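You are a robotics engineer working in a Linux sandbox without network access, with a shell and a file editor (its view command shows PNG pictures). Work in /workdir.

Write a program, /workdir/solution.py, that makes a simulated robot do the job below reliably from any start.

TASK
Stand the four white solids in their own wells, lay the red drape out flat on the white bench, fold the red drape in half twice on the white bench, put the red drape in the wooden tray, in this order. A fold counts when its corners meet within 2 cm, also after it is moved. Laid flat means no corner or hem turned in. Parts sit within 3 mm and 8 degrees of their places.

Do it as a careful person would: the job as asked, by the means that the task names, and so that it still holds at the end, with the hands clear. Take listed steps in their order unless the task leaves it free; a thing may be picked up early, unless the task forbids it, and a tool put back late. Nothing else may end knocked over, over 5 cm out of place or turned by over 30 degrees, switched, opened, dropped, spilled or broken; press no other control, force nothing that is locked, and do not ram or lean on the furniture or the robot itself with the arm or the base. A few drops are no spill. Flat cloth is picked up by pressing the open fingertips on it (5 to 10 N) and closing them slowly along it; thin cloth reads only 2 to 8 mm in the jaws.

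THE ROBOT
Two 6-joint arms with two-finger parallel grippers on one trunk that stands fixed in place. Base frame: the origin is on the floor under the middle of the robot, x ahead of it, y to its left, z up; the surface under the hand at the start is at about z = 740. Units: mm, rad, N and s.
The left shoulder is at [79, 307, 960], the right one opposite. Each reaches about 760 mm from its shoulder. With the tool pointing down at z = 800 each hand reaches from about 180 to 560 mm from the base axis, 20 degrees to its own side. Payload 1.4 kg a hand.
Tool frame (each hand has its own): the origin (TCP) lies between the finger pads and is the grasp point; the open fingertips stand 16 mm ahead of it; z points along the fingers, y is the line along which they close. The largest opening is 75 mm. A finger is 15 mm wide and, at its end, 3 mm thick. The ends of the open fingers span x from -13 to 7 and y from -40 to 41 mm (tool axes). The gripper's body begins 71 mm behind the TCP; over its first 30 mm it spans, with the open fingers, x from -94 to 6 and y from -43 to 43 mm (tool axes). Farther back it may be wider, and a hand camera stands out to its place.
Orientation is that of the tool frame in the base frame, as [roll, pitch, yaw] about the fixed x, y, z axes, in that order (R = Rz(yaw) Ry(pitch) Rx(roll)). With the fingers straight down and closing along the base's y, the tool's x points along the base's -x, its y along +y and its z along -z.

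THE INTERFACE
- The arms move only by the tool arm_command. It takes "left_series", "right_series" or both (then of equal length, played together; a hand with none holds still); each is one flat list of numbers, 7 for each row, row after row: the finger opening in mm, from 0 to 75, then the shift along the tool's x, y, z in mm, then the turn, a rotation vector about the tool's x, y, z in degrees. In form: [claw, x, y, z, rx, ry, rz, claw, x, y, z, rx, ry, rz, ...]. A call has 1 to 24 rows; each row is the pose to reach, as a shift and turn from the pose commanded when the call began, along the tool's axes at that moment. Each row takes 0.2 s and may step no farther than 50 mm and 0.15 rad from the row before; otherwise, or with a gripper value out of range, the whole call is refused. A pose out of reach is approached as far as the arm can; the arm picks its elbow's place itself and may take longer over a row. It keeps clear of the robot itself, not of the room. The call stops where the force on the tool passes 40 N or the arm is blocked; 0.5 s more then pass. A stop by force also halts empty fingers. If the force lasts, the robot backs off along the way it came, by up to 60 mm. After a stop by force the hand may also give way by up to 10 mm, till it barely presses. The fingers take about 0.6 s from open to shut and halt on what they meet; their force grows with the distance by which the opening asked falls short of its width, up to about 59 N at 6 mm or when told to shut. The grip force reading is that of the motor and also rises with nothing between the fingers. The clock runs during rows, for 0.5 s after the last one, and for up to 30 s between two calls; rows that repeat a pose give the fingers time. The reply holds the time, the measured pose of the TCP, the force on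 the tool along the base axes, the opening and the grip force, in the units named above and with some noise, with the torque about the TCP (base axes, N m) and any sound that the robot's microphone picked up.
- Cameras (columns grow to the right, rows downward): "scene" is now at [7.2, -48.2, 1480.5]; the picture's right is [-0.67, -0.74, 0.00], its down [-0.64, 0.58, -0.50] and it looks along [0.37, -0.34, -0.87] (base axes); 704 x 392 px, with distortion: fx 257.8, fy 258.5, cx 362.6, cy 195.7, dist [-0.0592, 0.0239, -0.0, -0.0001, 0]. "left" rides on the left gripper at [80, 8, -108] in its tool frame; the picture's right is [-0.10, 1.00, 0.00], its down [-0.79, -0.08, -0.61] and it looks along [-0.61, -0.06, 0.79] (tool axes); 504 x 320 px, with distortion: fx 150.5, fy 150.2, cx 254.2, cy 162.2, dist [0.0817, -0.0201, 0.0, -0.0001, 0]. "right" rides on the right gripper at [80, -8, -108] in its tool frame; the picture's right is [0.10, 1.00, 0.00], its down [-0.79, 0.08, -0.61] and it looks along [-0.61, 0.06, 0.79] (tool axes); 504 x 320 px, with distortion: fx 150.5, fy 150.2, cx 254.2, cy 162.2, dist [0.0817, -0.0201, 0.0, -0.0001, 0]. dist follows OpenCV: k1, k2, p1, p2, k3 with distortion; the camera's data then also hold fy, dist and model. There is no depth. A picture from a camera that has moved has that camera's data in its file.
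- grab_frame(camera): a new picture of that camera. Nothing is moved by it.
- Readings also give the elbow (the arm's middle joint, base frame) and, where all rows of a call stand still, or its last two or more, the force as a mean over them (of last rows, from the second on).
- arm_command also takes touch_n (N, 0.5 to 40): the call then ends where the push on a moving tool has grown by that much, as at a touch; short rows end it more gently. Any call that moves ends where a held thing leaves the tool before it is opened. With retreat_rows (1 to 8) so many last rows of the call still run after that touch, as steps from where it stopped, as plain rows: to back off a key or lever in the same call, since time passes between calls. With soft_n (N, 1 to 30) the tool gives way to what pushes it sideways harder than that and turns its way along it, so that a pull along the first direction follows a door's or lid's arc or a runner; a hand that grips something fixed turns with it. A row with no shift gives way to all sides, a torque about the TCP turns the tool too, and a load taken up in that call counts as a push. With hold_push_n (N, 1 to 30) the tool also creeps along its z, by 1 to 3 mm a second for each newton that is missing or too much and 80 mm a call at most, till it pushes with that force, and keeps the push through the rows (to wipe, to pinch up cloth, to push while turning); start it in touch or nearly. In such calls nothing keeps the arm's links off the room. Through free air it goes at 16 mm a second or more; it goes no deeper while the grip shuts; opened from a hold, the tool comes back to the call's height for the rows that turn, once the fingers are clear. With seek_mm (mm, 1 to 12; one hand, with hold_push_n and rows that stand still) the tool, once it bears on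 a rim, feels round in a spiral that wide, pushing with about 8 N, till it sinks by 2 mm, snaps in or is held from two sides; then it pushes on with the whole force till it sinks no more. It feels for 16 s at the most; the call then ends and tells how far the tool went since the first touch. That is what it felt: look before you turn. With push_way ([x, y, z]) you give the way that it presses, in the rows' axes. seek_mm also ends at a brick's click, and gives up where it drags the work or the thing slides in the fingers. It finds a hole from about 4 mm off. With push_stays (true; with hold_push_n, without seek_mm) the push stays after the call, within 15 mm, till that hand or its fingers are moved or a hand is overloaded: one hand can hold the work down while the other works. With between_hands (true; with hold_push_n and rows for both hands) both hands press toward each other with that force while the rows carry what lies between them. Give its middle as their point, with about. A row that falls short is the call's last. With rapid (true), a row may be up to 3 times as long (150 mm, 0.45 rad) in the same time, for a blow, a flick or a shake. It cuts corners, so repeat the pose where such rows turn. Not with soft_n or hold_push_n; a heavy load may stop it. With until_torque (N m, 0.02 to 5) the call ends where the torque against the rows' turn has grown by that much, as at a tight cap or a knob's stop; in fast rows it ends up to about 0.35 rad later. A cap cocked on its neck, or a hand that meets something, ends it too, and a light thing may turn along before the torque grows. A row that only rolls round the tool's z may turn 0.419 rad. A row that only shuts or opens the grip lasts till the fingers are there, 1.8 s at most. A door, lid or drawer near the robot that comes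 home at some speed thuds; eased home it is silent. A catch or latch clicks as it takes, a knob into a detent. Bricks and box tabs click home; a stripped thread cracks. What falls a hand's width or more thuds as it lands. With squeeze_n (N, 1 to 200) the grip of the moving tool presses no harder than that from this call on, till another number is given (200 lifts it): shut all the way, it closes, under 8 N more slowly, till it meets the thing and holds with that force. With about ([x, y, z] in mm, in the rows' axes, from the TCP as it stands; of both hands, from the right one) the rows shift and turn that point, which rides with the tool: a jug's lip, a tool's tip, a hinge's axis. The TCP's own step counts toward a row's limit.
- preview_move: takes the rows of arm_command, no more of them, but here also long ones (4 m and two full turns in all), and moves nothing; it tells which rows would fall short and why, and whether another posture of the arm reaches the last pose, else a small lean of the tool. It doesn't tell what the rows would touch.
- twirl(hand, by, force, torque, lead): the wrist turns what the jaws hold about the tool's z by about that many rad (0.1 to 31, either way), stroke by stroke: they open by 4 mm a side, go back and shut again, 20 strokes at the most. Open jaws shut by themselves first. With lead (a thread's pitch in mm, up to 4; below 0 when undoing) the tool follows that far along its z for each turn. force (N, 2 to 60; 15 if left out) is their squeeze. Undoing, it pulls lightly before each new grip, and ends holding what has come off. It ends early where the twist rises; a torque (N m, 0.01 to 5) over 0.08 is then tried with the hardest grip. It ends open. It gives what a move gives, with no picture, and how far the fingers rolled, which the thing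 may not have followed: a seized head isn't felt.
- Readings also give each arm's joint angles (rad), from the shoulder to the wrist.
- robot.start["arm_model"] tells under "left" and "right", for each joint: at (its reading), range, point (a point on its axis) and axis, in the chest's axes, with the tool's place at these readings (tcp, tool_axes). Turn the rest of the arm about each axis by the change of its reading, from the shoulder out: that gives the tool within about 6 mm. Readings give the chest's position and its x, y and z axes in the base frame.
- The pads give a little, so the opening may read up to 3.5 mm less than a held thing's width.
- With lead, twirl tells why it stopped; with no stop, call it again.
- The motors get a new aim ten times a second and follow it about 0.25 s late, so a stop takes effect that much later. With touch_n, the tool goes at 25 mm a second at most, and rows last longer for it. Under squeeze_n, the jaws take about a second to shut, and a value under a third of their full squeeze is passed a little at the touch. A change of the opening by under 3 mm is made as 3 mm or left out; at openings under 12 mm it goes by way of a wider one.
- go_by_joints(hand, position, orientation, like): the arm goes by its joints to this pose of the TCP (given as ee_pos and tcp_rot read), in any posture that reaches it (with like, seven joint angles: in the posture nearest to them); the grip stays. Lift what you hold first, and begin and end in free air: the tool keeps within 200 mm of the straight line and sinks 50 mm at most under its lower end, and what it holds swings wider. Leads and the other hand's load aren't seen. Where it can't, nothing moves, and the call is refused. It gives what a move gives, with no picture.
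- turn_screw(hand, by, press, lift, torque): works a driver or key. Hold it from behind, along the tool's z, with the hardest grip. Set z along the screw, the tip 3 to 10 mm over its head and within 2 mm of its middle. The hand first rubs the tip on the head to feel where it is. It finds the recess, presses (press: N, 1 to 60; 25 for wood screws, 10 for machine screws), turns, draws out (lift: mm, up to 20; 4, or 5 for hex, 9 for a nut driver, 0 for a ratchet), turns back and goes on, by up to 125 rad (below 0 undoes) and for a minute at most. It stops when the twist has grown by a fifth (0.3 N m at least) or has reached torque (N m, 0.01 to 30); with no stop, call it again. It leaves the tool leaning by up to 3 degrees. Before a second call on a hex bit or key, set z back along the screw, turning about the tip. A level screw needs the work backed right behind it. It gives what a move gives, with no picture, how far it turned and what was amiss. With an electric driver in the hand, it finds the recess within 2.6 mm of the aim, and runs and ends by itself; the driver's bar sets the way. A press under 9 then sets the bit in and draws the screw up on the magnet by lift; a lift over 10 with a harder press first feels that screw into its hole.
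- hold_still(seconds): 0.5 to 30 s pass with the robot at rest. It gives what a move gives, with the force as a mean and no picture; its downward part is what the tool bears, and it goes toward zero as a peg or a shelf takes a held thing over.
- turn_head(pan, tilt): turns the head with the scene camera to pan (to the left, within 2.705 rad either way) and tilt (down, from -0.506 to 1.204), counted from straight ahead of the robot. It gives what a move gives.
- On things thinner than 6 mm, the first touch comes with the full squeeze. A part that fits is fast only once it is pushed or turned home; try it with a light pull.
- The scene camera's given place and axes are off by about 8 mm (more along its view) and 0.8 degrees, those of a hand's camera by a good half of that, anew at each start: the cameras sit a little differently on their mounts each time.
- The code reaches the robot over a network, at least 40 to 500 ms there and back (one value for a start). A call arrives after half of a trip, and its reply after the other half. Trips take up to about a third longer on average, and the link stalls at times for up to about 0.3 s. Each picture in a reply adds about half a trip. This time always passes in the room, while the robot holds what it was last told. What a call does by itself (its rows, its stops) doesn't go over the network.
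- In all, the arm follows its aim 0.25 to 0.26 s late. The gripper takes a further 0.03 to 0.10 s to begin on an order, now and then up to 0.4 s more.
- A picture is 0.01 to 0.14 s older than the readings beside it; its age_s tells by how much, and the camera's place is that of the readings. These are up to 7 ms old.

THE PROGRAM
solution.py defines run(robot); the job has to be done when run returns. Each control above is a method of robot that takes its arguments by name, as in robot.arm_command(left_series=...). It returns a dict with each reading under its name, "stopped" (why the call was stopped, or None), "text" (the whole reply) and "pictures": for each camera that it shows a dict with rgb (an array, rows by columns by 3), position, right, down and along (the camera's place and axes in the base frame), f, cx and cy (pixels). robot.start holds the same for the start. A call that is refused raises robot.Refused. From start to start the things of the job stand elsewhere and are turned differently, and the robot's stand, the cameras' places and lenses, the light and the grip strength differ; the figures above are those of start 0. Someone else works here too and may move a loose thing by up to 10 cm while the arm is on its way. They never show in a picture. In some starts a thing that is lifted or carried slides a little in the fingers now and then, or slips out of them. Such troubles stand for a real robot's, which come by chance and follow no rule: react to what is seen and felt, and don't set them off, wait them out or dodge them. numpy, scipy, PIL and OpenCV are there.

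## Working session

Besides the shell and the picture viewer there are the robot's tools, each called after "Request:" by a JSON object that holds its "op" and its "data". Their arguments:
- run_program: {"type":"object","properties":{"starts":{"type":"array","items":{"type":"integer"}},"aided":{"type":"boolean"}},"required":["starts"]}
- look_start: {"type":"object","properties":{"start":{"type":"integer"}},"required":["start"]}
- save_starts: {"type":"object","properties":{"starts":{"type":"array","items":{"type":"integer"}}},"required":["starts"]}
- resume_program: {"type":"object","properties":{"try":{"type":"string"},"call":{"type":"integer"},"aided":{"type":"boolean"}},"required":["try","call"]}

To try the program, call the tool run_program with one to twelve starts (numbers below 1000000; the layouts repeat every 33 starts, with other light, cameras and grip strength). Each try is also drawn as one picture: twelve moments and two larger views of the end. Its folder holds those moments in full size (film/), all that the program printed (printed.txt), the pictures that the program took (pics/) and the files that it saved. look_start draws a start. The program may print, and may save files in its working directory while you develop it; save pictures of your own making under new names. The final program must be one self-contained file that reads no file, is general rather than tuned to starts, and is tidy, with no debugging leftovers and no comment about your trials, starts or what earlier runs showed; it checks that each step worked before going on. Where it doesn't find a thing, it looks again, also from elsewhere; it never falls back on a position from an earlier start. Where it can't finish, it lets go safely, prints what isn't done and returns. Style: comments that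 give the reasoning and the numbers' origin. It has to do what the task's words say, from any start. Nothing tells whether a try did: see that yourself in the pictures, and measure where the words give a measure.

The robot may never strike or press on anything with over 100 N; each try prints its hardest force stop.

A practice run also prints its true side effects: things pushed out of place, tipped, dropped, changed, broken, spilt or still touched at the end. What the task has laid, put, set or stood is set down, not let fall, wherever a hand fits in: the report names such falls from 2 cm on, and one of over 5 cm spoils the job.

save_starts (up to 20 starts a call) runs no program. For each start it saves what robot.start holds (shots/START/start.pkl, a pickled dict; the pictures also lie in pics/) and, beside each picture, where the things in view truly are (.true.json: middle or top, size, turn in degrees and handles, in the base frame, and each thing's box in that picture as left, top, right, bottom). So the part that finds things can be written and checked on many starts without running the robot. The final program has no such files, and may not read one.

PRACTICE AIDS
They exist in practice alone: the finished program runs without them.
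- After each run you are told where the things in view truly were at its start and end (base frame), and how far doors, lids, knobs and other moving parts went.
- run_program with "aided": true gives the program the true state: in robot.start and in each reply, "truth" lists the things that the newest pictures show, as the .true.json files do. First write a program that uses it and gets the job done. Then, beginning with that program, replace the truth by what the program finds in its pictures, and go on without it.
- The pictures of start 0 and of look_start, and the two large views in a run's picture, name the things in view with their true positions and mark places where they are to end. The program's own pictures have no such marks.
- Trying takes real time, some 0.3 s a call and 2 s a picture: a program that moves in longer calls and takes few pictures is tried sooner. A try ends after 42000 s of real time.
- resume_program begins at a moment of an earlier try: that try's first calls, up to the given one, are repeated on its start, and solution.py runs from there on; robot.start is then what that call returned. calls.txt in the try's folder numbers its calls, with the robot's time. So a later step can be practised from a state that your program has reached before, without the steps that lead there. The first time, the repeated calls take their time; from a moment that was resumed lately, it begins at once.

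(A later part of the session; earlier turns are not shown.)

```bash
cd /workdir && cat src/80_spread.py src/70_see_drape.py src/x_dev.py src/x_job.py src/x_run.py src/x_drape.py src/x_full.py
```

```text
# ------------------------------------------------------- spreading the drape

ROUNDS = 45  # of laying and stroking together
BLUNT = 10.0  # blur alone rounds a corner off by up to so much
CORNER = 0.3
HANG = DRAPE - 28          # how much of the drape hangs from a pinched edge
PLEATED_HANG = DRAPE - 64  # and from a pleated hem


def near_hem(sheet):
    """The left and the right end of the side of a prism that faces the robot."""
    return sheet.place(sheet.corners[1:3])


def is_whole(quad):
    """The cloth is springy, so whatever is turned in takes 20 mm or more from the outline."""
    return quad.outline.area > 0.945 * DRAPE ** 2 and quad.lengths.min() > DRAPE - 22 and quad.blunt.max() < BLUNT


def is_flat(quad):
    return is_whole(quad) and quad.waves.max() < 14 and abs(quad.out[0] @ quad.out[1] + quad.out[2] @ quad.out[3]) < 0.15


def is_hem(quad, side):
    return abs(quad.lengths[side] - DRAPE) < 45 and quad.waves[side] < 25


class Spreading:
    """The second step: from a heap to a flat square.

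    Two tips of the outline are lifted, pulled apart and drawn over the bench, till a whole
    hem trails out. Then the drape is lifted by that hem and laid again.
    """

    def __init__(self, hands):
        self.cell, self.hands, self.site = hands.cell, hands, None
        self.by_hem = 0      # how often on end it has been laid by a hem
        self.last_held = []  # where the hands let go
        self.missed = []     # where they have got no hold since then
        self.stroked = []    # and the corners over which they have stroked

    def run(self):
        cell, hands = self.cell, self.hands
        for _ in range(ROUNDS):
            view, site = cell.glance(), self.site
            self.site = clear_site(cell, site)
            quad = Quad(Outline(view if self.site is site else cell.glance()), self.site.yaw)
            drape("spread"); keep(cell, site=(self.site.p, self.site.R), by_hem=self.by_hem); show(quad.outline.view, [], "spread", [quad.outline.points])  # dev
            try:
                if self.smooth(quad):
                    continue
                if is_flat(quad):
                    return
                grips, turn, by_hem = self.choose(quad)
                self.missed += [grip.pinch.inner for grip in grips]
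                self.take(grips, quad.outline)
                self.stroked, self.by_hem = [], by_hem * (self.by_hem + 1)
                self.lay(turn, by_hem) if len(grips) == 2 else self.trail(*grips)
                self.missed = []
            except Failed as trouble:
                print(f"Taking the drape anew: {trouble}.")
                hands.give_up(self.site)
        raise Failed("the drape would not lie flat")

    def smooth(self, quad):
        """Stroke along the near or the far hem over a corner that is turned in; tells whether that was done.

        A stroke off the line of the threads would pull the square askew.
        """
        for side, corner in ((1, 1), (1, 2), (3, 3), (3, 0))[:4 if quad.outline.area > 0.88 * DRAPE ** 2 else 2]:
            blunt, way = max(quad.blunt[corner], BLUNT), unit(quad.corners[corner] - quad.middles[side])
            if (is_hem(quad, side) and corner not in self.stroked and blunt < 45
                    and (blunt > BLUNT or quad.lengths[side] < DRAPE - 14)):
                self.stroked.append(corner)
                p = quad.corners[corner] - (6 + 0.6 * blunt) * quad.out[side]
                if self.hands.stroke(quad.outline, p - (45 + 1.5 * blunt) * way, p + 10 * way):
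                    return True
        return False

    def promise(self, tip):
        """A factor that makes a tip the less worth trying, the more often it has been tried in vain."""
        return 0.3 ** sum(norm(tip.p - p) < 60 for p in self.missed)

    def pairs(self, outline):
        """Pairs of tips, anticlockwise, by how likely they are to be the ends of one hem."""
        pairs = []
        for a, b in itertools.permutations(outline.tips(), 2):
            span, way = norm(b.p - a.p), unit(b.p - a.p)
            edge = outline.run(a.index, (b.index - a.index) % len(outline.points) * OUTLINE_STEP)
            bulge = np.cross(edge - a.p, way)[:, 2]
            straight = 1 / (1 + (bulge.max() / 20) ** 2 + (bulge.min() / 40) ** 2)
            merit = (a.cornerness + 0.2) * (b.cornerness + 0.2) * straight * min(span / DRAPE, 2 - span / DRAPE) ** 2
            # The same grips would only give the same shape again.
            if self.last_held and cdist([a.p, b.p], self.last_held).min(1).max() < 70:
                merit *= 0.1 + 0.5 * a.cornerness * b.cornerness
            merit *= self.promise(a) * self.promise(b)
            if span > 170 and len(edge) < 0.55 * len(outline.points):
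                pairs.append((merit * self.cell.chance.uniform(0.7, 1), a, b))
        return sorted(pairs, key=first, reverse=True)

    def turn(self, left, right):
        """The turn that lines two places up with the site."""
        return wrap(self.site.yaw + np.pi / 2 - heading(left - right))

    def tip_grips(self, left, right, across):
        return self.hands.pair(*((corner_pleats if CORNER < tip.cornerness else tip_pinches)(tip.p, tip.hems, across)
                                 for tip in (left, right)))

    def choose(self, quad):
        """The grips for the next lay, the turn that lines them up with the site, and whether they hold a hem."""
        for grips, turn, by_hem in self.choices(quad):
            if grips and abs(turn) < 1.9:
                return grips, turn, by_hem
        raise Failed("no part of the drape is within reach")

    def choices(self, quad):
        hands, outline, pairs = self.hands, quad.outline, self.pairs(quad.outline)[:12]
        if outline.area < 0.38 * DRAPE ** 2 and len(self.missed) < 4 and not self.last_held:
            # A gathered square keeps its hems round the outside, so the heap's front is about one hem.
            back, leftward = self.cell.bench.R.T[:2]
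            a, b = outline.end(leftward - back), outline.end(-leftward - 0.2 * back)
            a.cornerness, b.cornerness = 1.0, 0.0
            yield self.tip_grips(a, b, back), self.turn(a.p, b.p), False
        if self.by_hem < 1 + 2 * is_whole(quad):
            for _, a, b in pairs:
                if abs(norm(b.p - a.p) - DRAPE) < 25 and min(a.cornerness, b.cornerness) * self.promise(a) > 0.02:
                    yield hands.hem_pair((a.p, b.p), near_hem(self.site)), self.turn(a.p, b.p), True
        if is_hem(quad, 1) and outline.area > 0.6 * DRAPE ** 2 and len(self.missed) < 6:
            # Turning the drape over brings up what is tucked under; it is held clear of its corners for that.
            ends = outline.points[cdist(quad.corners[1:3] - 100 * quad.out[1], outline.points).argmin(1)]
            yield hands.pair(*zip(middle_pleats(*ends))), self.turn(*ends), False
        best = 0.0, None, 0.0
        for merit, a, b in pairs:
            across = np.cross(UP, unit(b.p - a.p))
            for left, right in ((a, b), (b, a)):
                turn = self.turn(left.p, right.p)
                grips = merit > best[0] and abs(turn) < 1.9 and self.tip_grips(left, right, across)
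                if grips:
                    # Fingers that close along the lifted edge curl the hems beside it.
                    share = np.prod([0.3 + 0.7 * (grip.pinch.way @ across) ** 4 for grip in grips])
                    print("  pair %.3f %.2f" % (merit, share), [(t.p[:2].round().tolist(), round(float(t.cornerness), 2), is_corner(t.p)) for t in (left, right)])  # dev
                    best = max(best, (merit * share * (1 - 0.15 * turn ** 2), grips, turn), key=first)
        yield *best[1:], False
        for tip in sorted(outline.tips(), reverse=True,
                          key=lambda tip: self.promise(tip) * (tip.cornerness + self.cell.chance.uniform(0, 0.5))):
            yield hands.grips(self.cell.nearest_arm(tip.p), tip_pinches(tip.p, tip.hems, np.zeros(3)))[:1], 0.0, False

    def take(self, grips, outline):
        """Pinch; a hand that gets nothing tries again farther in, as a raised tip looks farther out than it is."""
        hands = self.hands
        hands.approach(grips, outline)
        hands.pinch(grips)
        for grip in grips:
            if grip.arm.width < EMPTY:
                deeper = type(grip.pinch)(grip.pinch.inner + 15 * grip.pinch.way, grip.pinch.way)
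                hands.pinch([Grip(grip.arm, deeper, grip.yaw, grip.lean)])
                if grip.arm.width < EMPTY:
                    raise Moved("the fingers got no cloth")

    def lay(self, turn, pleated):
        """Lift the drape clear, pull it taut and draw it over the bench.

        A pleated hem is drawn toward the robot, so that it lands with the same face up. Anything
        else is drawn away, so that the free corners come to lie near, where they are easy to pleat.
        """
        cell, hands, site = self.cell, self.hands, self.site
        hang, span = PLEATED_HANG if pleated else HANG, norm(fingertips(cell.left.pose) - fingertips(cell.right.pose))
        hands.raise_both(120, rest=0)
        hands.carry(hands.abreast(site, span, (40 if pleated else -40, hang + 45)), rz(turn), step=35)
        span = hands.stretch(560)
        hands.carry(hands.abreast(site, span, (200 if pleated else -190, hang + 22)), rest=6)
        if pleated:
            hands.set_down(near_hem(site), (hang - 47, hang - 20))
        else:
            hands.carry(hands.abreast(site, min(span, DRAPE), (-130, hang - 20), (115, 45), (130, 25)), step=28)
            hands.release(site.R[:, 0])
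        self.last_held = [at_height(fingertips(arm.goal), BENCH_Z) for arm in cell.arms]

    def trail(self, grip):
        """With one hand, string the drape out across the site, where both hands get at it."""
        side, self.last_held = -SIDE[grip.arm.hand], []
        way = self.site.place(np.array([[0, -60 * side, HANG], [0, 170 * side, 20]]))
        self.hands.carry({grip.arm: [fingertips(grip.arm.goal) + 200 * UP, *way]}, step=20)
        self.hands.release(side * self.site.R[:, 1])
# ---------------------------------------------------------- seeing the drape

CLOTH_Z = BENCH_Z + 1.5
OUTLINE_STEP = 2.0
ZOOM = 3  # outlines are traced in a picture enlarged so many times


def cloth_mask(view):
    """The drape in the enlarged picture, cut where its colour is half blended with the ground's."""
    # This mix of the colours is near zero for white, grey, wood and blue alike.
    redness = view.colour @ np.float32([1, -2, 1])
    core = cv2.morphologyEx(np.uint8(view.red & (redness > 0.05)), cv2.MORPH_OPEN, disc(1))
    share = redness / np.maximum(cv2.dilate(cv2.blur(redness, (3, 3)), disc(2)), 0.05)
    share = np.maximum(share * cv2.dilate(core, disc(2)), cv2.erode(core, disc(1)))
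    return np.uint8(cv2.resize(share, None, fx=ZOOM, fy=ZOOM, interpolation=cv2.INTER_LINEAR) > 0.5)


def fit_line(points):
    """A point on the best line, its direction from the first point on, and the scatter about it."""
    middle = points.mean(0)
    _, spread, axes = np.linalg.svd(points - middle, full_matrices=False)
    return middle, axes[0] * np.sign(axes[0] @ (points[-1] - points[0])), spread[1] / len(points) ** 0.5


def crossing(one, other):
    """Where two fitted lines meet."""
    return one[0] + one[1] * np.linalg.lstsq(np.array([one[1], -other[1]]).T, other[0] - one[0], rcond=None)[0][0]


class Tip:
    """A place where an outline juts out, with the two edges that lead away from it."""

    def __init__(self, outline, index):
        self.index = index
        runs = [outline.run(index, way * DRAPE) for way in (1, -1)]
        # The picture's blur rounds off the first few millimetres.
        lines = [fit_line(run[3:22]) for run in runs]
        _, self.hems, scatters = zip(*lines)
        self.angle = np.arccos(np.clip(np.dot(*self.hems), -1, 1))
        self.bluntness = norm(crossing(*lines) - runs[0][0])
        self.p = crossing(*lines) if self.bluntness < 7 else runs[0][0]
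        self.scatter = max(scatters)
        self.lengths = [self.smooth_length(run) for run in runs]
        inside = self.p + np.mgrid[8:41:4, 8:41:4].reshape(2, -1).T @ np.array(self.hems)
        self.roughness = np.log(sample(outline.view.grey, outline.view.project(inside)) + 0.02).std()
        doubts = [(self.angle - np.pi / 2) / 0.2, self.bluntness / 10, self.scatter / 1.0, self.roughness / 0.1,
                  60 / sum(self.lengths)]
        self.cornerness = 1 / (1 + np.square(doubts).sum() ** 2)

    @staticmethod
    def smooth_length(run):
        """How far an edge goes on without a kink."""
        ways = unit(run[10:] - run[3:-7])
        kinks = np.append((ways[7:] * ways[:-7]).sum(1) < np.cos(0.4), True)
        return (kinks.argmax() + 12) * OUTLINE_STEP


class Outline:
    """The drape's outline in a view, as points on the bench, anticlockwise."""

    def __init__(self, view):
        self.view = view
        contours = cv2.findContours(cloth_mask(view), cv2.RETR_EXTERNAL, cv2.CHAIN_APPROX_NONE)[0]
        contour = max(contours, key=cv2.contourArea, default=())
        if len(contour) < 60 * ZOOM:
            raise Failed("the drape is not to be seen")
        points = view.on_plane((contour[:, 0] + 0.5) / ZOOM - 0.5, CLOTH_Z)
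        points = np.clip(np.mean([np.roll(points, k, 0) for k in range(-2, 3)], 0), -1200, 1200)
        area = cv2.contourArea(np.float32(points[:, :2]), oriented=True)
        points, self.area = points[::1 if area > 0 else -1], abs(area)
        way = np.cumsum(norm(points - np.roll(points, 1, 0)))
        stops = np.arange(0, way[-1], OUTLINE_STEP)
        self.points = np.array([np.interp(stops, way, k, period=way[-1]) for k in points.T]).T

    def run(self, index, length):
        """The points from index on for so many mm, clockwise if that is below zero."""
        steps = np.sign(length) * np.arange(abs(length) / OUTLINE_STEP)
        return self.points[(index + steps.astype(int)) % len(self.points)]

    def tips(self):
        ahead, behind = (unit(np.roll(self.points, k, 0) - self.points) for k in (-9, 9))
        turn = np.arctan2(np.cross(ahead, behind)[:, 2], -(ahead * behind).sum(1))
        sharpest = turn >= np.max([np.roll(turn, k) for k in range(-9, 10)], 0)
        seen = sample(cv2.erode(self.view.open, disc(2)), self.view.project(self.points)) > 0
        return [Tip(self, i) for i in np.flatnonzero(sharpest & seen & (turn > 0.45))]

    def end(self, way):
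        """The tip that lies farthest that way."""
        return Tip(self, (self.points @ way).argmax())

    def lack(self, place):
        """How far a place lies outside the outline."""
        return -cv2.pointPolygonTest(np.float32(self.points[:, :2]), tuple(place[:2]), True)

    def agreement(self, view, place):
        """How well another view agrees on the cloth round a place: its overlap over the union."""
        spots = at_height(place, CLOTH_Z) + np.mgrid[-90:91:6, -90:91:6, 0:1].reshape(3, -1).T
        (was_red, was_bare), (is_red, is_bare) = (sample(np.dstack([v.red & v.open, v.bench]), v.project(spots)).T
                                                  for v in (self.view, view))
        overlap = (was_red & is_red).sum() + 1
        return overlap / (overlap + (was_red & is_bare | was_bare & is_red).sum())


class Quad:
    """Four corners fitted to an outline, anticlockwise from the far left one as seen along yaw."""

    def __init__(self, outline, yaw):
        self.outline = outline
        box = cv2.boxPoints(cv2.minAreaRect(np.float32(outline.points[:, :2])))
        ways = sorted(box - box.mean(0), key=lambda way: (heading(way) - yaw) % (2 * np.pi))
        # Each corner is the point that lies farthest out between the box's two sides there.
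        ends = [(outline.points[:, :2] @ (unit(way - ways[i - 1]) + unit(way - ways[i - 3]))).argmax()
                for i, way in enumerate(ways)]
        runs = [outline.run(a, max(30, (b - a) % len(outline.points)) * OUTLINE_STEP)
                for a, b in zip(ends, np.roll(ends, -1))]
        # The sides' ends are left out, so that a corner that is turned in is found where it belongs.
        self.corners = np.array([crossing(*(fit_line(run[len(run) // 9:len(run) * 2 // 5])
                                            for run in (runs[i - 1][::-1], runs[i]))) for i in range(4)])
        sides = np.roll(self.corners, -1, 0) - self.corners
        self.p, self.lengths, self.out = self.corners.mean(0), norm(sides), np.cross(unit(sides), UP)
        self.middles = self.corners + sides / 2
        self.blunt = np.array([outline.lack(corner) for corner in self.corners])
        self.waves = np.array([abs((run[len(run) // 9:-len(run) // 9] - corner) @ out).max()
                               for run, corner, out in zip(runs, self.corners, self.out)])
        print("   quad", self.p[:2], "len", self.lengths, "blunt", self.blunt, "waves", self.waves, "area %.3f" % (outline.area / DRAPE ** 2))  # dev
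import os, pickle, time, traceback
np.set_printoptions(precision=1, suppress=True, linewidth=170)
T0, LIMIT = time.time(), 3300
_log = open("log.txt", "w")
_texts = open("texts.txt", "w")
def print(*a):
    _log.write(" ".join(map(str, a)).replace(".0,", ",").replace(".0]", "]") + "\n"); _log.flush()
TRUTH, SPY = {}, []
START = int(os.getcwd().split("start")[-1].split("_")[0]) if "start" in os.getcwd() else -1
def show(view, things, tag, points=(), scale=2):
    im = cv2.resize(np.clip(view.colour[..., ::-1] * 215, 0, 255).astype(np.uint8), None, fx=scale, fy=scale, interpolation=cv2.INTER_CUBIC)
    sets = [t.place(t.edges(view.p)[0]) for t in things if t] + [np.reshape(p, (-1, 3)) for p in points]
    for P, col in zip(sets, itertools.cycle([(0, 255, 0), (255, 0, 0), (0, 255, 255), (255, 0, 255), (255, 255, 0)])):
        for u in view.project(P):
            if abs(u).max() < 5000: cv2.circle(im, tuple(int(round(16 * ((x + .5) * scale - .5))) for x in u), 16 if len(P) > 8 else 40, col, -1, cv2.LINE_AA, 4)
    name = "dbg_%03d_%s" % (SPY[0].calls, tag); cv2.imwrite(name + ".jpg", im)
    v = copy.copy(view); v.evidence = {}; v.colour = v.colour.astype(np.float16); v.grey = None
    pickle.dump(dict(view={k: x for k, x in v.__dict__.items() if k != "camera"}, things=[(t.name, t.p, t.R) for t in things if t], points=points, truth=dict(TRUTH)), open(name + ".pkl", "wb"))
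def miss(solid):
    t = next((t for n, t in TRUTH.items() if n.endswith(solid.name) and "centre" in t), None)
    return t and "vs truth %s tilt %.0f/%d" % (solid.p - t["centre"], np.degrees(np.arccos(min(1, solid.R[2, 2]))), t["tilt"])
class Spy:
    """Counts calls and keeps the truth."""
    def __init__(self, robot):
        self._r = robot; self.start = robot.start; self.Refused = robot.Refused; self.calls = 0; self.truth = TRUTH; SPY.append(self); self._see(robot.start)
    def _see(self, r):
        self.truth.update({t["name"]: t for t in r.get("truth") or []})
    def __getattr__(self, name):
        f = getattr(self._r, name)
        def call(**kw):
            if time.time() - T0 > LIMIT: raise TimeoutError("dev limit")
            self.calls += 1; r = f(**kw); self._see(r)
            _texts.write("%d %s %r\n" % (self.calls, name, {k: v for k, v in r.items() if k in ("text", "stopped")})); _texts.flush()
            return r
        return call
def run(robot):
    try: main(Spy(robot))
    except Exception: print(traceback.format_exc())
    print("real %.0f" % (time.time() - T0))
def drape(tag=""):
    d = TRUTH.get("red drape")
    if d: print("DRAPE", tag, d["own_corners"], "open", d["lies_open"], "top", d["top_z"], "call", SPY[0].calls, "real %.0f" % (time.time() - T0))
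def keep(cell, **more):
    g = cell.first_glance, cell.robot, cell.reply; cell.first_glance = cell.robot = cell.reply = None
    def plain(o):
        if isinstance(o, (Arm, Camera, Prism)): return {k: v for k, v in o.__dict__.items() if k != "arm"}
    pickle.dump(dict(arms=[plain(a) for a in cell.arms], cams=[plain(c) for c in cell.cameras.values()], things={k: plain(getattr(cell, k)) for k in ("holder", "tray", "board", "bench")},
                     solids={k: (s.p, s.R) for k, s in cell.solids.items()}, seated=cell.seated, homes={k: (s.p, s.R) for k, s in cell.homes.items()}, more=more), open("keep_%03d.pkl" % SPY[0].calls, "wb"))
    cell.first_glance, cell.robot, cell.reply = g
def restore(robot, run, call):
    d = pickle.load(open("/workdir/runs/%s/keep_%03d.pkl" % (run, call), "rb")); robot.calls = call
    robot.start = dict(pickle.load(open("/workdir/shots/0/start.pkl", "rb")), **{k: v for k, v in robot.start.items() if k != "pictures"})
    c = Cell(robot)
    for o, s in zip(c.arms + list(c.cameras.values()), d["arms"] + d["cams"]): o.__dict__.update(s)
    for k, s in d["things"].items(): o = copy.copy(HOLDER); o.__dict__.update(s); setattr(c, k, o)
    shapes = {s.name: s for s in SOLIDS + [HOLDER, TRAY]}
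    c.solids = {k: shapes[k].at(*v) for k, v in d["solids"].items()}; c.homes = {k: shapes[k].at(*v) for k, v in d["homes"].items()}; c.seated = d["seated"]
    return c, d["more"]
def own(): return np.array(TRUTH["red drape"]["own_corners"], float) * [1, 1, 0] + BENCH_Z * UP
def variant():
    v = open("/tmp/variants").read().split("\n"); open("/tmp/variants", "w").write("\n".join(v[1:])); print("VARIANT", v[0]); return eval("dict(%s)" % v[0])
def tips(cell): print("     tips", *[fingertips(a.pose) for a in cell.arms if a.claw == 0], [a.width for a in cell.arms if a.claw == 0])
def is_corner(p): return "red drape" in TRUTH and "".join(str(i) for i, d in enumerate(norm(own() - p)) if d < 25)
def gaps(n, R):
    """Where the corners lie from the lowest one, in axes R (x toward the free hems)."""
    if "red drape" not in TRUTH: return
    o = np.array(TRUTH["red drape"]["own_corners"], float) @ R
    if n == 1:
        o = o[np.argsort(-o[:, 1])]; pairs = [p[np.argsort(p[:, 2])] for p in (o[:2], o[2:])]
        print("GAPS1", *[(p[1] - p[0]).round() for p in pairs], "worst %.0f" % max(norm(p[1] - p[0]) for p in pairs))
    else:
        o = o[np.argsort(o[:, 2])]; print("GAPS%d" % n, *(o[1:] - o[0]).round(), "worst %.0f xy %.0f" % (cdist(o, o).max(), cdist(o[:, :2], o[:, :2]).max()))
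def inframe(cell, f):
    if "red drape" in TRUTH: print("   FRAME corners", *((np.array(TRUTH["red drape"]["own_corners"]) - f.p) @ f.R).round(), "tips", *[((fingertips(a.pose) - f.p) @ f.R).round() for a in cell.arms if a.claw == 0])


def main(robot):
    v = variant(); exec(v.get("x", ""), globals())
    c, more = restore(robot, v["run"], v["call"])
    job = Job.__new__(Job); job.cell = c; job.hands = Hands(c); job.spreading = Spreading(job.hands); job.spreading.site = SHEET.at(*more["site"])
    job.spreading.by_hem = more.get("by_hem", 0)
    if "site" in v: job.spreading.site.p[:2] = v["site"]
    f = Folding(job.hands, job.spreading.site); spine = -level(more.get("yaw", 0))
    if "s" in v["do"]: job.spreading.run()
    if "1" in v["do"]: job.persist(f.first)
    if "2" in v["do"]: spine = job.persist(f.second)
    if "f" in v["do"]: spine = f.finish(f.quad(more["yaw"]), more["yaw"])
    if "t" in v["do"]: job.persist(Stowing(job.hands, spine).run)


def main(robot):
    v = variant(); globals().update(v.get("g", {}))
    c, more = restore(robot, v["run"], v["call"])
    hands = Hands(c); f = Folding(hands, SHEET.at(*more["site"]))
    quad = f.quad(more["yaw"])
    for n, (span, force, margin) in enumerate(v["cases"]):
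        MiddlePleat.span, Pleat.margin = span, margin
        grips = hands.pair(*zip(middle_pleats(*quad.middles[::2])))
        frame = SHEET.at(at_height(quad.p, BENCH_Z), rz(heading(grips[0].pinch.way)))
        def log(tag):
            print("  %-6s" % tag, *((own() - frame.p) @ frame.R)[:, :2].round(), "tips", *[((fingertips(a.pose) - frame.p) @ frame.R).round() for a in c.arms],
                  "roll", *["%.1f" % np.degrees(a.pose[1][2, 1] * g.facing) for a, g in zip(c.arms, grips)], "w", [a.width for a in c.arms])
        if not n: hands.approach(grips, quad.outline)
        print("CASE", span, force, margin); log("before")
        hands.press(grips, force); log("press")
        for k in (3, 2, 1, 0):
            c.stay(c.arms, 3, push=-force * UP, claw=span * k / 4, rest=1); log("shut%d" % k)
            if k in (2, 0): show(c.look(c.right), [], "shut")
        show(c.look(c.left), [], "shut")
        c.play({g.arm: g.arm.line(*g.pose(15, shut=True), 7) for g in grips}); log("lift")
        c.play({g.arm: g.arm.line(*g.pose(), rows=3) for g in grips}, push=-force * UP)
        c.play({g.arm: g.arm.line(*g.pose(), rows=6) for g in grips}, push=-force * UP, claw=span + 6)
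        c.play({g.arm: g.arm.line(*g.pose(30), 15) for g in grips}); log("undone")


def main(robot):
    globals().update(ATTEMPTS=1, ROUNDS=7)
    exec(dict(l.split(" ", 1) for l in open("/tmp/bystart").read().strip().split("\n")).get(str(START), ""), globals())
    job = Job(robot); job.seating.run = job.seating.finish = lambda: None; job.put_back = lambda thing: None
    try: job.run()
    finally: print("DONE", job.done, "calls", robot.calls)


def main(robot):
    globals().update(ATTEMPTS=1, ROUNDS=14)
    job = Job(robot)
    try: job.run()
    finally: print("DONE", job.done, "calls", robot.calls)
```

```bash
cd /workdir && cat src/00_head.py src/20_motion.py src/65_room.py; cat tools/b.sh tools/log.sh tools/sum.sh; ls runs/084_start5
```

```text
"""Seat four solids in their wells, then spread, fold and stow a drape."""
import copy
import itertools
import re

import cv2
import numpy as np
from scipy.optimize import least_squares
from scipy.spatial.distance import cdist
from scipy.spatial.transform import Rotation

BENCH_Z = 740.0
UP = np.array([0.0, 0.0, 1.0])


class Failed(Exception):
    """A step could not be done; the text says why."""


class Stopped(Failed):
    """A move ended before its last row."""


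class Moved(Failed):
    """A thing is not where it was seen, or was not gripped; nothing is spoilt yet."""


def rx(a):
    c, s = np.cos(a), np.sin(a)
    return np.array([[1, 0, 0], [0, c, -s], [0, s, c]])


def ry(a):
    c, s = np.cos(a), np.sin(a)
    return np.array([[c, 0, s], [0, 1, 0], [-s, 0, c]])


def rz(a):
    c, s = np.cos(a), np.sin(a)
    return np.array([[c, -s, 0], [s, c, 0], [0, 0, 1]])


def turn_matrix(vector):
    return cv2.Rodrigues(np.asarray(vector, float))[0]


def turn_vector(matrix):
    return cv2.Rodrigues(np.asarray(matrix, float))[0].ravel()


def norm(v):
    return np.linalg.norm(v, axis=-1)


def unit(v):
    v = np.asarray(v, float)
    return v / np.maximum(norm(v), 1e-9)[..., None]


def heading(v):
    return np.arctan2(v[1], v[0])


def level(angle):
    """The level unit vector with that heading."""
    return np.array([np.cos(angle), np.sin(angle), 0.0])


def wrap(angle, period=2 * np.pi):
    return (angle + period / 2) % period - period / 2


def at_height(p, z):
    return np.array([p[0], p[1], z], float)


def first(items):
    return items[0]
# -------------------------------------------------------------------- motion

# The joints are springs (N m per rad) with dry friction: each comes to rest
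# short of its aim by DEAD_BAND, half the width of its hysteresis loop.
STIFFNESS = np.array([80.0, 80.0, 80.0, 10.0, 10.0, 10.0])
DEAD_BAND = np.radians([0.3, 1.45, 1.0, 0.8, 0.65, 0.55])
# Behind the motor, each link trails by the play of its gear.
GEAR_PLAY = np.radians([0.14, 0.08, 0.04, 0.04, 0.07, 0.08])
JITTER = np.radians(0.15)  # the scatter of where a joint comes to rest
ROW_MM, ROW_RAD, CALL_ROWS = 48.0, 0.145, 24  # just inside arm_command's limits
ARMS_APART = 25.0  # each arm may trail its command by some 10 mm
DETOURS = sorted(itertools.product(range(0, 121, 20), range(-60, 121, 20)), key=lambda d: np.hypot(*d))
LIFT = 95.0  # how far a hand comes straight down and goes straight up
CLEAR_Z = BENCH_Z + 115  # a hand above this passes over everything on the bench


def spread_over(knots, count, way=None):
    """So many even steps through knots that lie so far along a way; the first knot is left out."""
    way = np.arange(len(knots)) if way is None else way
    return np.array([np.interp(np.linspace(0, way[-1], count + 1)[1:], way, k) for k in np.transpose(knots)]).T


class Arm:
    """One arm: what it was told, what it reads, and how its readings err."""

    def __init__(self, hand, reading):
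        self.hand, self.shoulder = hand, SHOULDER[hand]
        self.ahead = inverse(hand, self.shoulder + [300, 0, -100], tool_turn(0))
        self.set_error(np.zeros(12))
        self.wall = level(0), 1000.0  # the way to the wall behind the bench and its distance, once they are known
        self.update(reading)
        self.told, self.claw = self.read, OPEN  # the pose that the next rows count from
        self.forget_aim()

    def forget_aim(self):
        self.drag = np.zeros(6)  # the way that each joint last moved, -1 to 1
        self.aim = self.q        # the true joint angles that are aimed at
        self.push = np.zeros(3)  # the force that the tool is asked to exert
        self.trim = np.zeros(6)  # what settling has added to the command

    def set_error(self, error):
        """Six joint offsets, then a shift and a turn of the whole arm.

        The shift is counted at a tool ahead of the shoulder, where it is least.
        """
        self.error, self.offset, self.turn = error, error[:6], turn_matrix(error[9:])
        read, true = (forward(self.hand, self.ahead + d)[0] for d in (0, self.offset))
        self.shift = read + error[6:9] - self.turn @ true

    def tool(self, q):
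        """The true pose of the tool at true joint angles."""
        p, R = forward(self.hand, q)
        return self.turn @ p + self.shift, self.turn @ R

    def joints(self, p, R):
        return inverse(self.hand, (p - self.shift) @ self.turn, self.turn.T @ R)

    def update(self, reading):
        turn = Rotation.from_euler("xyz", reading[self.hand + "_tcp_rot"]).as_matrix()
        self.read = (np.array(reading[self.hand + "_ee_pos"], float), turn)
        self.width = float(reading[self.hand + "_width"])
        self.force = np.array(reading[self.hand + "_contact_force"], float)

    @property
    def q(self):
        return inverse(self.hand, *self.read) + self.offset - GEAR_PLAY * self.drag

    @property
    def pose(self):
        return self.tool(self.q)

    @property
    def goal(self):
        return self.tool(self.aim)

    def leeways(self, p, R):
        """About the radians left to the joint stops, to singular elbow, wrist and shoulder, to robot, wall and bench."""
        q = self.joints(p, R)
        short = norm(self.tool(q)[0] - p) if q[2] <= ELBOW_STRAIGHT else 0.0
        centres, radii = p + OPEN_HAND[:, :3] @ R.T, OPEN_HAND[:, 3]
        # Within 0.35 rad of a straight elbow, its friction alone reads as 40 N and stops the arm.
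        return np.append(np.minimum(q - self.offset - Q_LOW, Q_HIGH + self.offset - q),
                         [0.5 * (q[2] - ELBOW_STRAIGHT - 0.35) - short / 100, 1.25 - abs(q[4] - np.pi / 2),
                          (norm((p - R @ HAND - self.shoulder)[:2]) - 45) / 300,
                          (body_gap(self.hand, q - self.offset) - 10) / 150,
                          (self.wall[1] - centres @ self.wall[0] - radii).min() / 200,
                          (centres[:, 2] - radii - BENCH_Z)[BEHIND_FINGERS].min() / 70])

    def leeway(self, p, R):
        return self.leeways(p, R).min()

    def line(self, p, R=None, step=30.0, rows=1, start=None):
        """Joint rows that take the tool along a straight line."""
        p0, R0 = start or self.goal
        turn = turn_vector(R0.T @ (R0 if R is None else R))
        n = int(np.ceil(max(rows, norm(p - p0) / step, norm(turn) * 280 / step)))
        return [self.joints(p0 + t * (p - p0), R0 @ turn_matrix(t * turn))
                for t in np.arange(1, n + 1) / n]

    def swing(self, p, R, floor=CLEAR_Z, step=40.0):
        """Joint rows to a pose: by the joints, but over floor and round the robot itself."""
        def cleared(q):
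            place, turn = self.tool(q)
            lowest = (place[2] + OPEN_HAND[:, :3] @ turn[2] - OPEN_HAND[:, 3]).min()
            place = place + max(0.0, floor - lowest) * UP
            out = level(heading(place - self.shoulder))
            for rise, away in DETOURS:
                if self.leeway(place + rise * UP + away * out, turn) > enough:
                    return self.joints(place + rise * UP + away * out, turn)
            return q

        enough = min(0.08, self.leeway(p, R), self.leeway(*self.goal)) - 0.01
        end = self.joints(p, R)
        knots = np.array([self.aim, *map(cleared, np.linspace(self.aim, end, 25)), end])
        poses = [self.tool(q) for q in knots]
        way = np.cumsum([0] + [max(norm(b[0] - a[0]), 300 * norm(turn_vector(a[1].T @ b[1])), 1e-3)
                               for a, b in zip(poses, poses[1:])])
        self.trim = np.zeros(6)
        return spread_over(knots, int(np.ceil(way[-1] / step)), way)

    def order(self, q, push):
        """The pose to command so that the joints come to q and the tool exerts push."""
        self.drag = np.clip(self.drag + (q - self.aim) / 0.002, -1, 1)
        self.aim, self.push = q, push
        points, _, p, _ = chain(self.hand, q)
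        band = DEAD_BAND.copy()
        # The shoulder's friction grows with its load, so with the wrist's reach.
        band[1] *= 0.55 + 0.45 * norm((points[3] - points[1])[:2]) / 380
        spring = jacobian(self.hand, q)[:3].T @ push / 1000 / STIFFNESS
        told = q - self.offset + self.drag * (band + GEAR_PLAY) + spring + self.trim
        told[2] = max(told[2], ELBOW_STRAIGHT + 0.1)
        return forward(self.hand, np.clip(told, Q_LOW + 0.04, Q_HIGH - 0.04))

    def make_up(self):
        """Add to the command what each joint still lacks, where that is more than its jitter."""
        lack = self.aim - self.q
        matters = abs(lack) > JITTER + GEAR_PLAY
        # A joint that has gone too far must cross its dead band again, and then tends to jump.
        back = matters & (lack * self.drag < 0)
        self.trim += matters * lack - back * np.sign(lack) * 2 * JITTER
        self.drag = np.where(matters, np.sign(lack), self.drag)


def in_short_rows(tracks):
    """The same tracks, with rows put in wherever a step is longer than arm_command takes."""
    rows = {arm: [arm.told] for arm in tracks}
    for poses in zip(*tracks.values()):
        steps = [(p - old[-1][0], turn_vector(old[-1][1].T @ R), claw)
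                 for (p, R, claw), old in zip(poses, rows.values())]
        parts = int(max(max(norm(shift) / ROW_MM, norm(turn) / ROW_RAD) for shift, turn, _ in steps)) + 1
        for (shift, turn, claw), old in zip(steps, rows.values()):
            p, R = old[-1][:2]
            old += [(p + t * shift, R @ turn_matrix(t * turn), claw) for t in np.arange(1, parts + 1) / parts]
    return {arm: old[1:] for arm, old in rows.items()}


class Rig:
    """The robot with its two arms."""

    def __init__(self, robot):
        self.robot = robot
        self.left, self.right = self.arms = [Arm(hand, robot.start) for hand in SIDE]
        self.reply = robot.start

    def note(self, reply):
        self.reply = reply
        for arm in self.arms:
            arm.update(reply)

    def wait(self, seconds):
        self.note(self.robot.hold_still(seconds=seconds))

    def play(self, paths, claw=None, push=(0, 0, 0), rest=2):
        """Run joint rows ({arm: rows}) while the opening and the push ramp to new values.

        The wrists need two rows of rest to catch up.
        """
        n = max(len(path) for path in paths.values())
        tracks = {arm: [] for arm in paths}
        for arm, path in paths.items():
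            claw0, push0 = arm.claw, arm.push
            claw1 = claw0 if claw is None else claw[arm] if isinstance(claw, dict) else claw
            for t, q in zip(np.arange(1, n + 1) / n, spread_over([arm.aim, *path], n)):
                pose = arm.order(q, push0 + t * (np.asarray(push) - push0))
                opening = claw0 + t * (claw1 - claw0)
                # To narrow openings the fingers go by way of a wider one, which would ruck the cloth up.
                tracks[arm].append((*pose, opening * (opening > 13)))
            tracks[arm] += tracks[arm][-1:] * rest
        self.follow(tracks)

    def follow(self, tracks):
        """Command poses ({arm: [(place, turn, opening)]}), call after call.

        A joint that sticks in its dead band can stop a call as blocked, and a change in a pinched
        fold as a lost load. These are worth going on after, as is a joint that grazes its end.
        """
        stops = 0
        while any(tracks.values()):
            tracks = in_short_rows(tracks)
            done = min(CALL_ROWS, *map(len, tracks.values()))
            series = {}
            for arm, track in tracks.items():
                p0, R0 = arm.told
                series[arm.hand + "_series"] = [
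                    float(x) for p, R, claw in track[:done]
                    for x in (np.clip(claw, 0, OPEN), *(R0.T @ (p - p0)), *np.degrees(turn_vector(R0.T @ R)))]
            self.note(self.robot.arm_command(**series))
            short = re.search(".*out of reach.*", self.reply["text"])
            trouble = self.reply["stopped"] or (short and short[0])
            if trouble:
                print("  !", trouble[:150], [a.width for a in tracks])  # dev
                row = re.search(r"row (\d+)", trouble)
                done, stops = min(done, int(row[1])) if row else done, stops + 1 + ("outside" in trouble)
            for arm, track in tracks.items():
                arm.told, arm.claw = track[done - 1][:2], track[done - 1][2]
                if trouble:
                    self.resync(arm)
            if trouble and (stops > 3 or not re.search("blocked|left the|at its end|this posture", trouble)):
                for arm in tracks:
                    arm.forget_aim()
                raise Stopped(trouble)
            tracks = {arm: track[done - bool(trouble and not short):] for arm, track in tracks.items()}

    def resync(self, arm):
        """Make the commanded pose known again by commanding the present one in the base frame."""
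        p, R = arm.told = arm.read
        try:
            self.note(self.robot.go_by_joints(
                hand=arm.hand, position=p.tolist(),
                orientation=Rotation.from_matrix(R).as_euler("xyz").tolist(),
                like=list(self.reply[arm.hand + "_joint angles"])))
        except self.robot.Refused as refusal:
            print("The commanded pose is taken from the reading:", refusal)

    def move(self, arm, p, R=None, step=30.0, **options):
        self.play({arm: arm.line(p, R, step)}, **options)

    def stay(self, arms, rows, **options):
        """Rows in which only the opening or the push changes."""
        self.play({arm: [arm.aim] * rows for arm in arms}, **options)

    def settle(self, arms, within=2.5, tries=3):
        """Correct the command till the tools read within so many mm of their goals."""
        for _ in range(tries):
            off = [arm for arm in arms if norm(arm.pose[0] - arm.goal[0]) > within]
            if not off:
                return
            for arm in off:
                arm.make_up()
            self.stay(off, 2, rest=0)

    def travel(self, arm, p, R, floor=CLEAR_Z, **options):
        self.travel_all({arm: (p, R)}, floor, **options)

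    def travel_all(self, poses, floor=CLEAR_Z, **options):
        """Swing arms to poses ({arm: pose}), bowing outward or one after the other if that keeps them apart."""
        def gaps(rows):
            return np.array([arms_gap(*(dict(zip(rows, row)).get(arm, arm.aim) for arm in self.arms))
                             for row in zip(*rows.values())])

        paths = {arm: [arm.aim, *arm.swing(*pose, floor)] for arm, pose in poses.items()}
        n, choices = max(map(len, paths.values())) - 1, []
        bow = np.outer(np.minimum(1, 2 * np.sin(np.linspace(0, np.pi, n + 1)[1:])), [-1, 0, 0, 0, 0, 0])
        enough = min(ARMS_APART, *gaps({arm: (path[0], path[-1]) for arm, path in paths.items()})) - 2
        for aside, late in itertools.product((0.0, 0.15, 0.3, 0.5, 0.7), (None, *paths)[:2 * len(paths) - 1]):
            rows = {arm: spread_over(path, n) + aside * bow for arm, path in paths.items()}
            if aside and min(arm.leeway(*arm.tool(q)) for arm in rows for q in rows[arm]) < 0:
                continue
            if late:
                rows = {arm: np.pad(rows[arm], [(n, 0) if arm is late else (0, n), (0, 0)], "edge") for arm in rows}
            choices.append((gaps(rows).min(), rows))
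            if choices[-1][0] > enough:
                break
        self.play(max(choices, key=first)[1], **options)

    def let_go(self, arms, claw):
        """Ease the push, open and rise from where the hands truly are."""
        poses = {arm: arm.pose for arm in arms}
        for arm in arms:
            arm.trim = np.zeros(6)
        self.play({arm: arm.line(*pose) for arm, pose in poses.items()}, rest=1)
        self.stay(arms, 3, claw=claw, rest=1)
        self.play({arm: arm.line(p + np.clip(CLEAR_Z + 45 - p[2], 0, LIFT) * UP, step=12)
                   for arm, (p, _) in poses.items()})

    def back_off(self, arms):
        """After a stop: take the hands a little up and toward their shoulders, as far as they go."""
        for arm in arms:
            arm.forget_aim()
            try:
                back = at_height(arm.shoulder - arm.goal[0], 0)
                self.move(arm, arm.goal[0] + (norm(back) - 300) / 5 * unit(back) + 40 * UP, step=20)
            except Stopped as trouble:
                print(f"The {arm.hand} hand is held up: {trouble}")

    def park(self, arms, tries=4):
        """Swing arms, folded short, to their own sides, out of the scene camera's way."""
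        poses = {}
        for arm in arms:
            yaw = -SIDE[arm.hand] * np.radians(118)
            place = arm.shoulder + 210 * level(yaw) + 20 * UP
            if norm(arm.goal[0] - place) > 30:
                poses[arm] = place, tool_turn(yaw)
        try:
            if poses:
                self.travel_all(poses)
        except Stopped:
            if tries == 1:
                raise
            self.back_off(poses)
            self.park(arms, tries - 1)
# ---------------------------------------------------------------- making room

DRAPE = 395.0  # the side of the square drape
SHEET = Prism("drape", 4, DRAPE, 0.1)
LAY_REACH = 740.0    # from a shoulder to a corner over which the hand can still hold the drape up
NEAREST_X = 214.0    # nearer than this, the robot's beam keeps an upright hand from the hem
ROOM = 30.0          # wanted round the flat drape, which lands within 20 mm of its aim
FINGER_ROOM = 45.0   # wanted beside an edge that is to be pinched


def pinched(margin, ample):
    """A cost that is zero for an ample margin, 1 for none and infinite for less."""
    return np.inf if margin < 0 else max(0.0, 1 - margin / ample) ** 2


def site_cost(cell, site):
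    """How bad a place is for the flat drape; its x axis is the way in which the drape is drawn out."""
    corners = site.place(site.corners[:4])
    reaches = norm((corners - np.repeat([cell.left.shoulder, cell.right.shoulder], 2, 0))[:, :2])
    cost = 2 * pinched(LAY_REACH - reaches.max(), 110) + pinched(corners[:, 0].min() - NEAREST_X, 25)
    if cost == np.inf:
        return cost
    beside_holder = room_round(site, [cell.holder]) - ROOM / 2
    # The tray is easy to shift; the filled holder is left alone if at all possible.
    return (cost + pinched(cell.edge_gap(corners).min() - 8, ROOM) + pinched(cell.wall_gap(corners, 0) - 40, ROOM)
            + pinched(room_round(site, [cell.board]) - 8, ROOM) + 1.5 * site.yaw ** 2
            + min(pinched(beside_holder, 40), 1.5 + abs(beside_holder) / 25)
            + max(0.0, FINGER_ROOM - room_round(site, [cell.tray])) / 300)


def free_places(cell, thing, within):
    """The poses on the bench to which the holder or the tray can slide straight, the nearest first."""
    steps = np.arange(-15, 16) * within / 15
    turns = (0.0, wrap(cell.bench.yaw - thing.yaw, np.pi / 2))[:1 + (thing is cell.tray)]
    others = cell.neighbours(thing)
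    least = min(8.0, room_round(thing, others) - 1)
    for x, y, turn in sorted(itertools.product(steps, steps, turns), key=lambda m: np.hypot(*m[:2]) + 150 * abs(m[2])):
        way = [thing.at(thing.p + [t * x, t * y, 0], rz(t * turn) @ thing.R) for t in (1, 0.75, 0.5, 0.25)]
        corners = way[0].place(thing.corners)
        if (cell.edge_gap(corners).min() > -thing.across / 9 and cell.wall_gap(corners, 0) > 20
                and all(room_round(pose, others) > least for pose in way)):
            yield way[0]


def nearest_place(cell, thing, within, suits):
    """The nearest free place that suits and to which a hand can bring the thing, or None."""
    if suits(thing):
        return thing
    tried = []
    for goal in free_places(cell, thing, within):
        if all(norm(goal.p - p) > within / 8 for p in tried) and suits(goal):
            if cell.shift_plan(thing, goal)[0] > 0:
                return goal
            tried.append(goal.p)
            if len(tried) == 6:
                break
    return None


def plan_site(cell):
    """Where to lay the drape out, and where the holder and the tray must stand for that."""
    sites = [SHEET.at([x, y, BENCH_Z], rz(np.radians(yaw)))
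             for x, y, yaw in itertools.product(range(390, 521, 10), range(-450, 451, 10), range(-30, 31, 5))]
    tried = []
    for cost, site in sorted(((site_cost(cell, site), site) for site in sites), key=first):
        if cost == np.inf:
            break
        if all(norm(site.p - p) > 15 for p in tried):
            tried.append(site.p)
            goals = {thing: nearest_place(cell, thing, within, lambda goal: room_round(goal, [site]) > least(goal))
                     for thing, within, least in ((cell.holder, 180, lambda goal: ROOM / (1 + (goal is cell.holder))),
                                                  (cell.tray, 260, lambda goal: FINGER_ROOM))}
            if all(goals.values()):
                print("site", site.p[:2], round(np.degrees(site.yaw)), "%.2f" % cost, len(tried), [(goal.p - thing.p)[:2] for thing, goal in goals.items()])  # dev
                return site, goals
    raise Failed("there is no room to lay the drape out")


def clear_site(cell, site):
    """The site if it is still free, else a new one, with the holder and the tray shifted off it."""
    if site and room_round(site, [cell.holder, cell.tray]) > 5:
        return site
    site, goals = plan_site(cell)
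    for thing, goal in goals.items():
        cell.shift(thing, goal)
    return site
#!/bin/bash
# b.sh [extra files]: concatenates src/NN_*.py and the extras into solution.py
cd /workdir; python3 - "$@" <<'P'
import sys,glob
fs=sorted(glob.glob('src/[0-9]*.py'))+['src/'+a for a in sys.argv[1:]]
s='\n\n\n'.join(open(f).read().strip('\n') for f in fs)+'\n'
if len(sys.argv)==1: s=''.join(l for l in s.splitlines(True) if not l.rstrip().endswith('# dev'))
compile(s,'solution.py','exec');open('solution.py','w').write(s);print(len(s.splitlines()),'lines')
P
date
#!/bin/bash
# log.sh RUNDIR... : the log without noise
cd /workdir; for d in "$@"; do echo "== $d"; grep -vE "refind|shut |lack 0.0|pressed|^  File|^    [~^a-z]|^Traceback|^During|^$|SEATED|^   width |hover|   set |opened|^   slid|stroked" runs/$d/log.txt | sed 's/; the commanded.*one//; s/(the readings.*stop)//; s/DRAPE \([a-z]*\) \[\[.*\]\]/DRAPE \1/; s/\([0-9]\)\.[0-9]\b\([] ]\)/\1\2/g; s/\. / /g; s/\.\]/]/g; s/  */ /g; s/\[ /[/g; s/agreement/ag/; s/stopped in row//' | cut -c1-150; done
#!/bin/bash
# sum.sh RUN: the main events of each start
cd /workdir; for d in runs/$1_start*; do echo "== $d"; grep -E "^[A-Z][a-z]|SEATED|GAPS|DONE|Error|Failed:|^shift|^real" $d/log.txt | grep -vE "^Traceback|^During" | sed 's/ hand out of reach, approached as far as the arm can: row [0-9]* (row [0-9]*//; s/stopped in row [0-9]* //; s/the force on the tool passed its limit at//; s/(the readings.*//; s/; the commanded.*//; s/  */ /g; s/Taking the drape anew/anew/' | cut -c1-${2:-130} | uniq | head -${3:-40}; grep -E "DRAPE spread|^GAPS1" $d/log.txt | sed 's/.*open \([0-9.]*\).*/\1/; s/^GAPS1.*/|/' | tr '\n' ' '; echo; done
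calls.txt
dbg_226_got.jpg
dbg_226_got.pkl
dbg_231_hang.jpg
dbg_231_hang.pkl
dbg_237_folded.jpg
dbg_237_folded.pkl
dbg_238_stow.jpg
dbg_238_stow.pkl
dbg_271_stow.jpg
dbg_271_stow.pkl
dbg_290_stow.jpg
dbg_290_stow.pkl
film
film.png
keep_237.pkl
keep_238.pkl
keep_271.pkl
keep_290.pkl
log.txt
pics
printed.txt
solution.py
texts.txt
```

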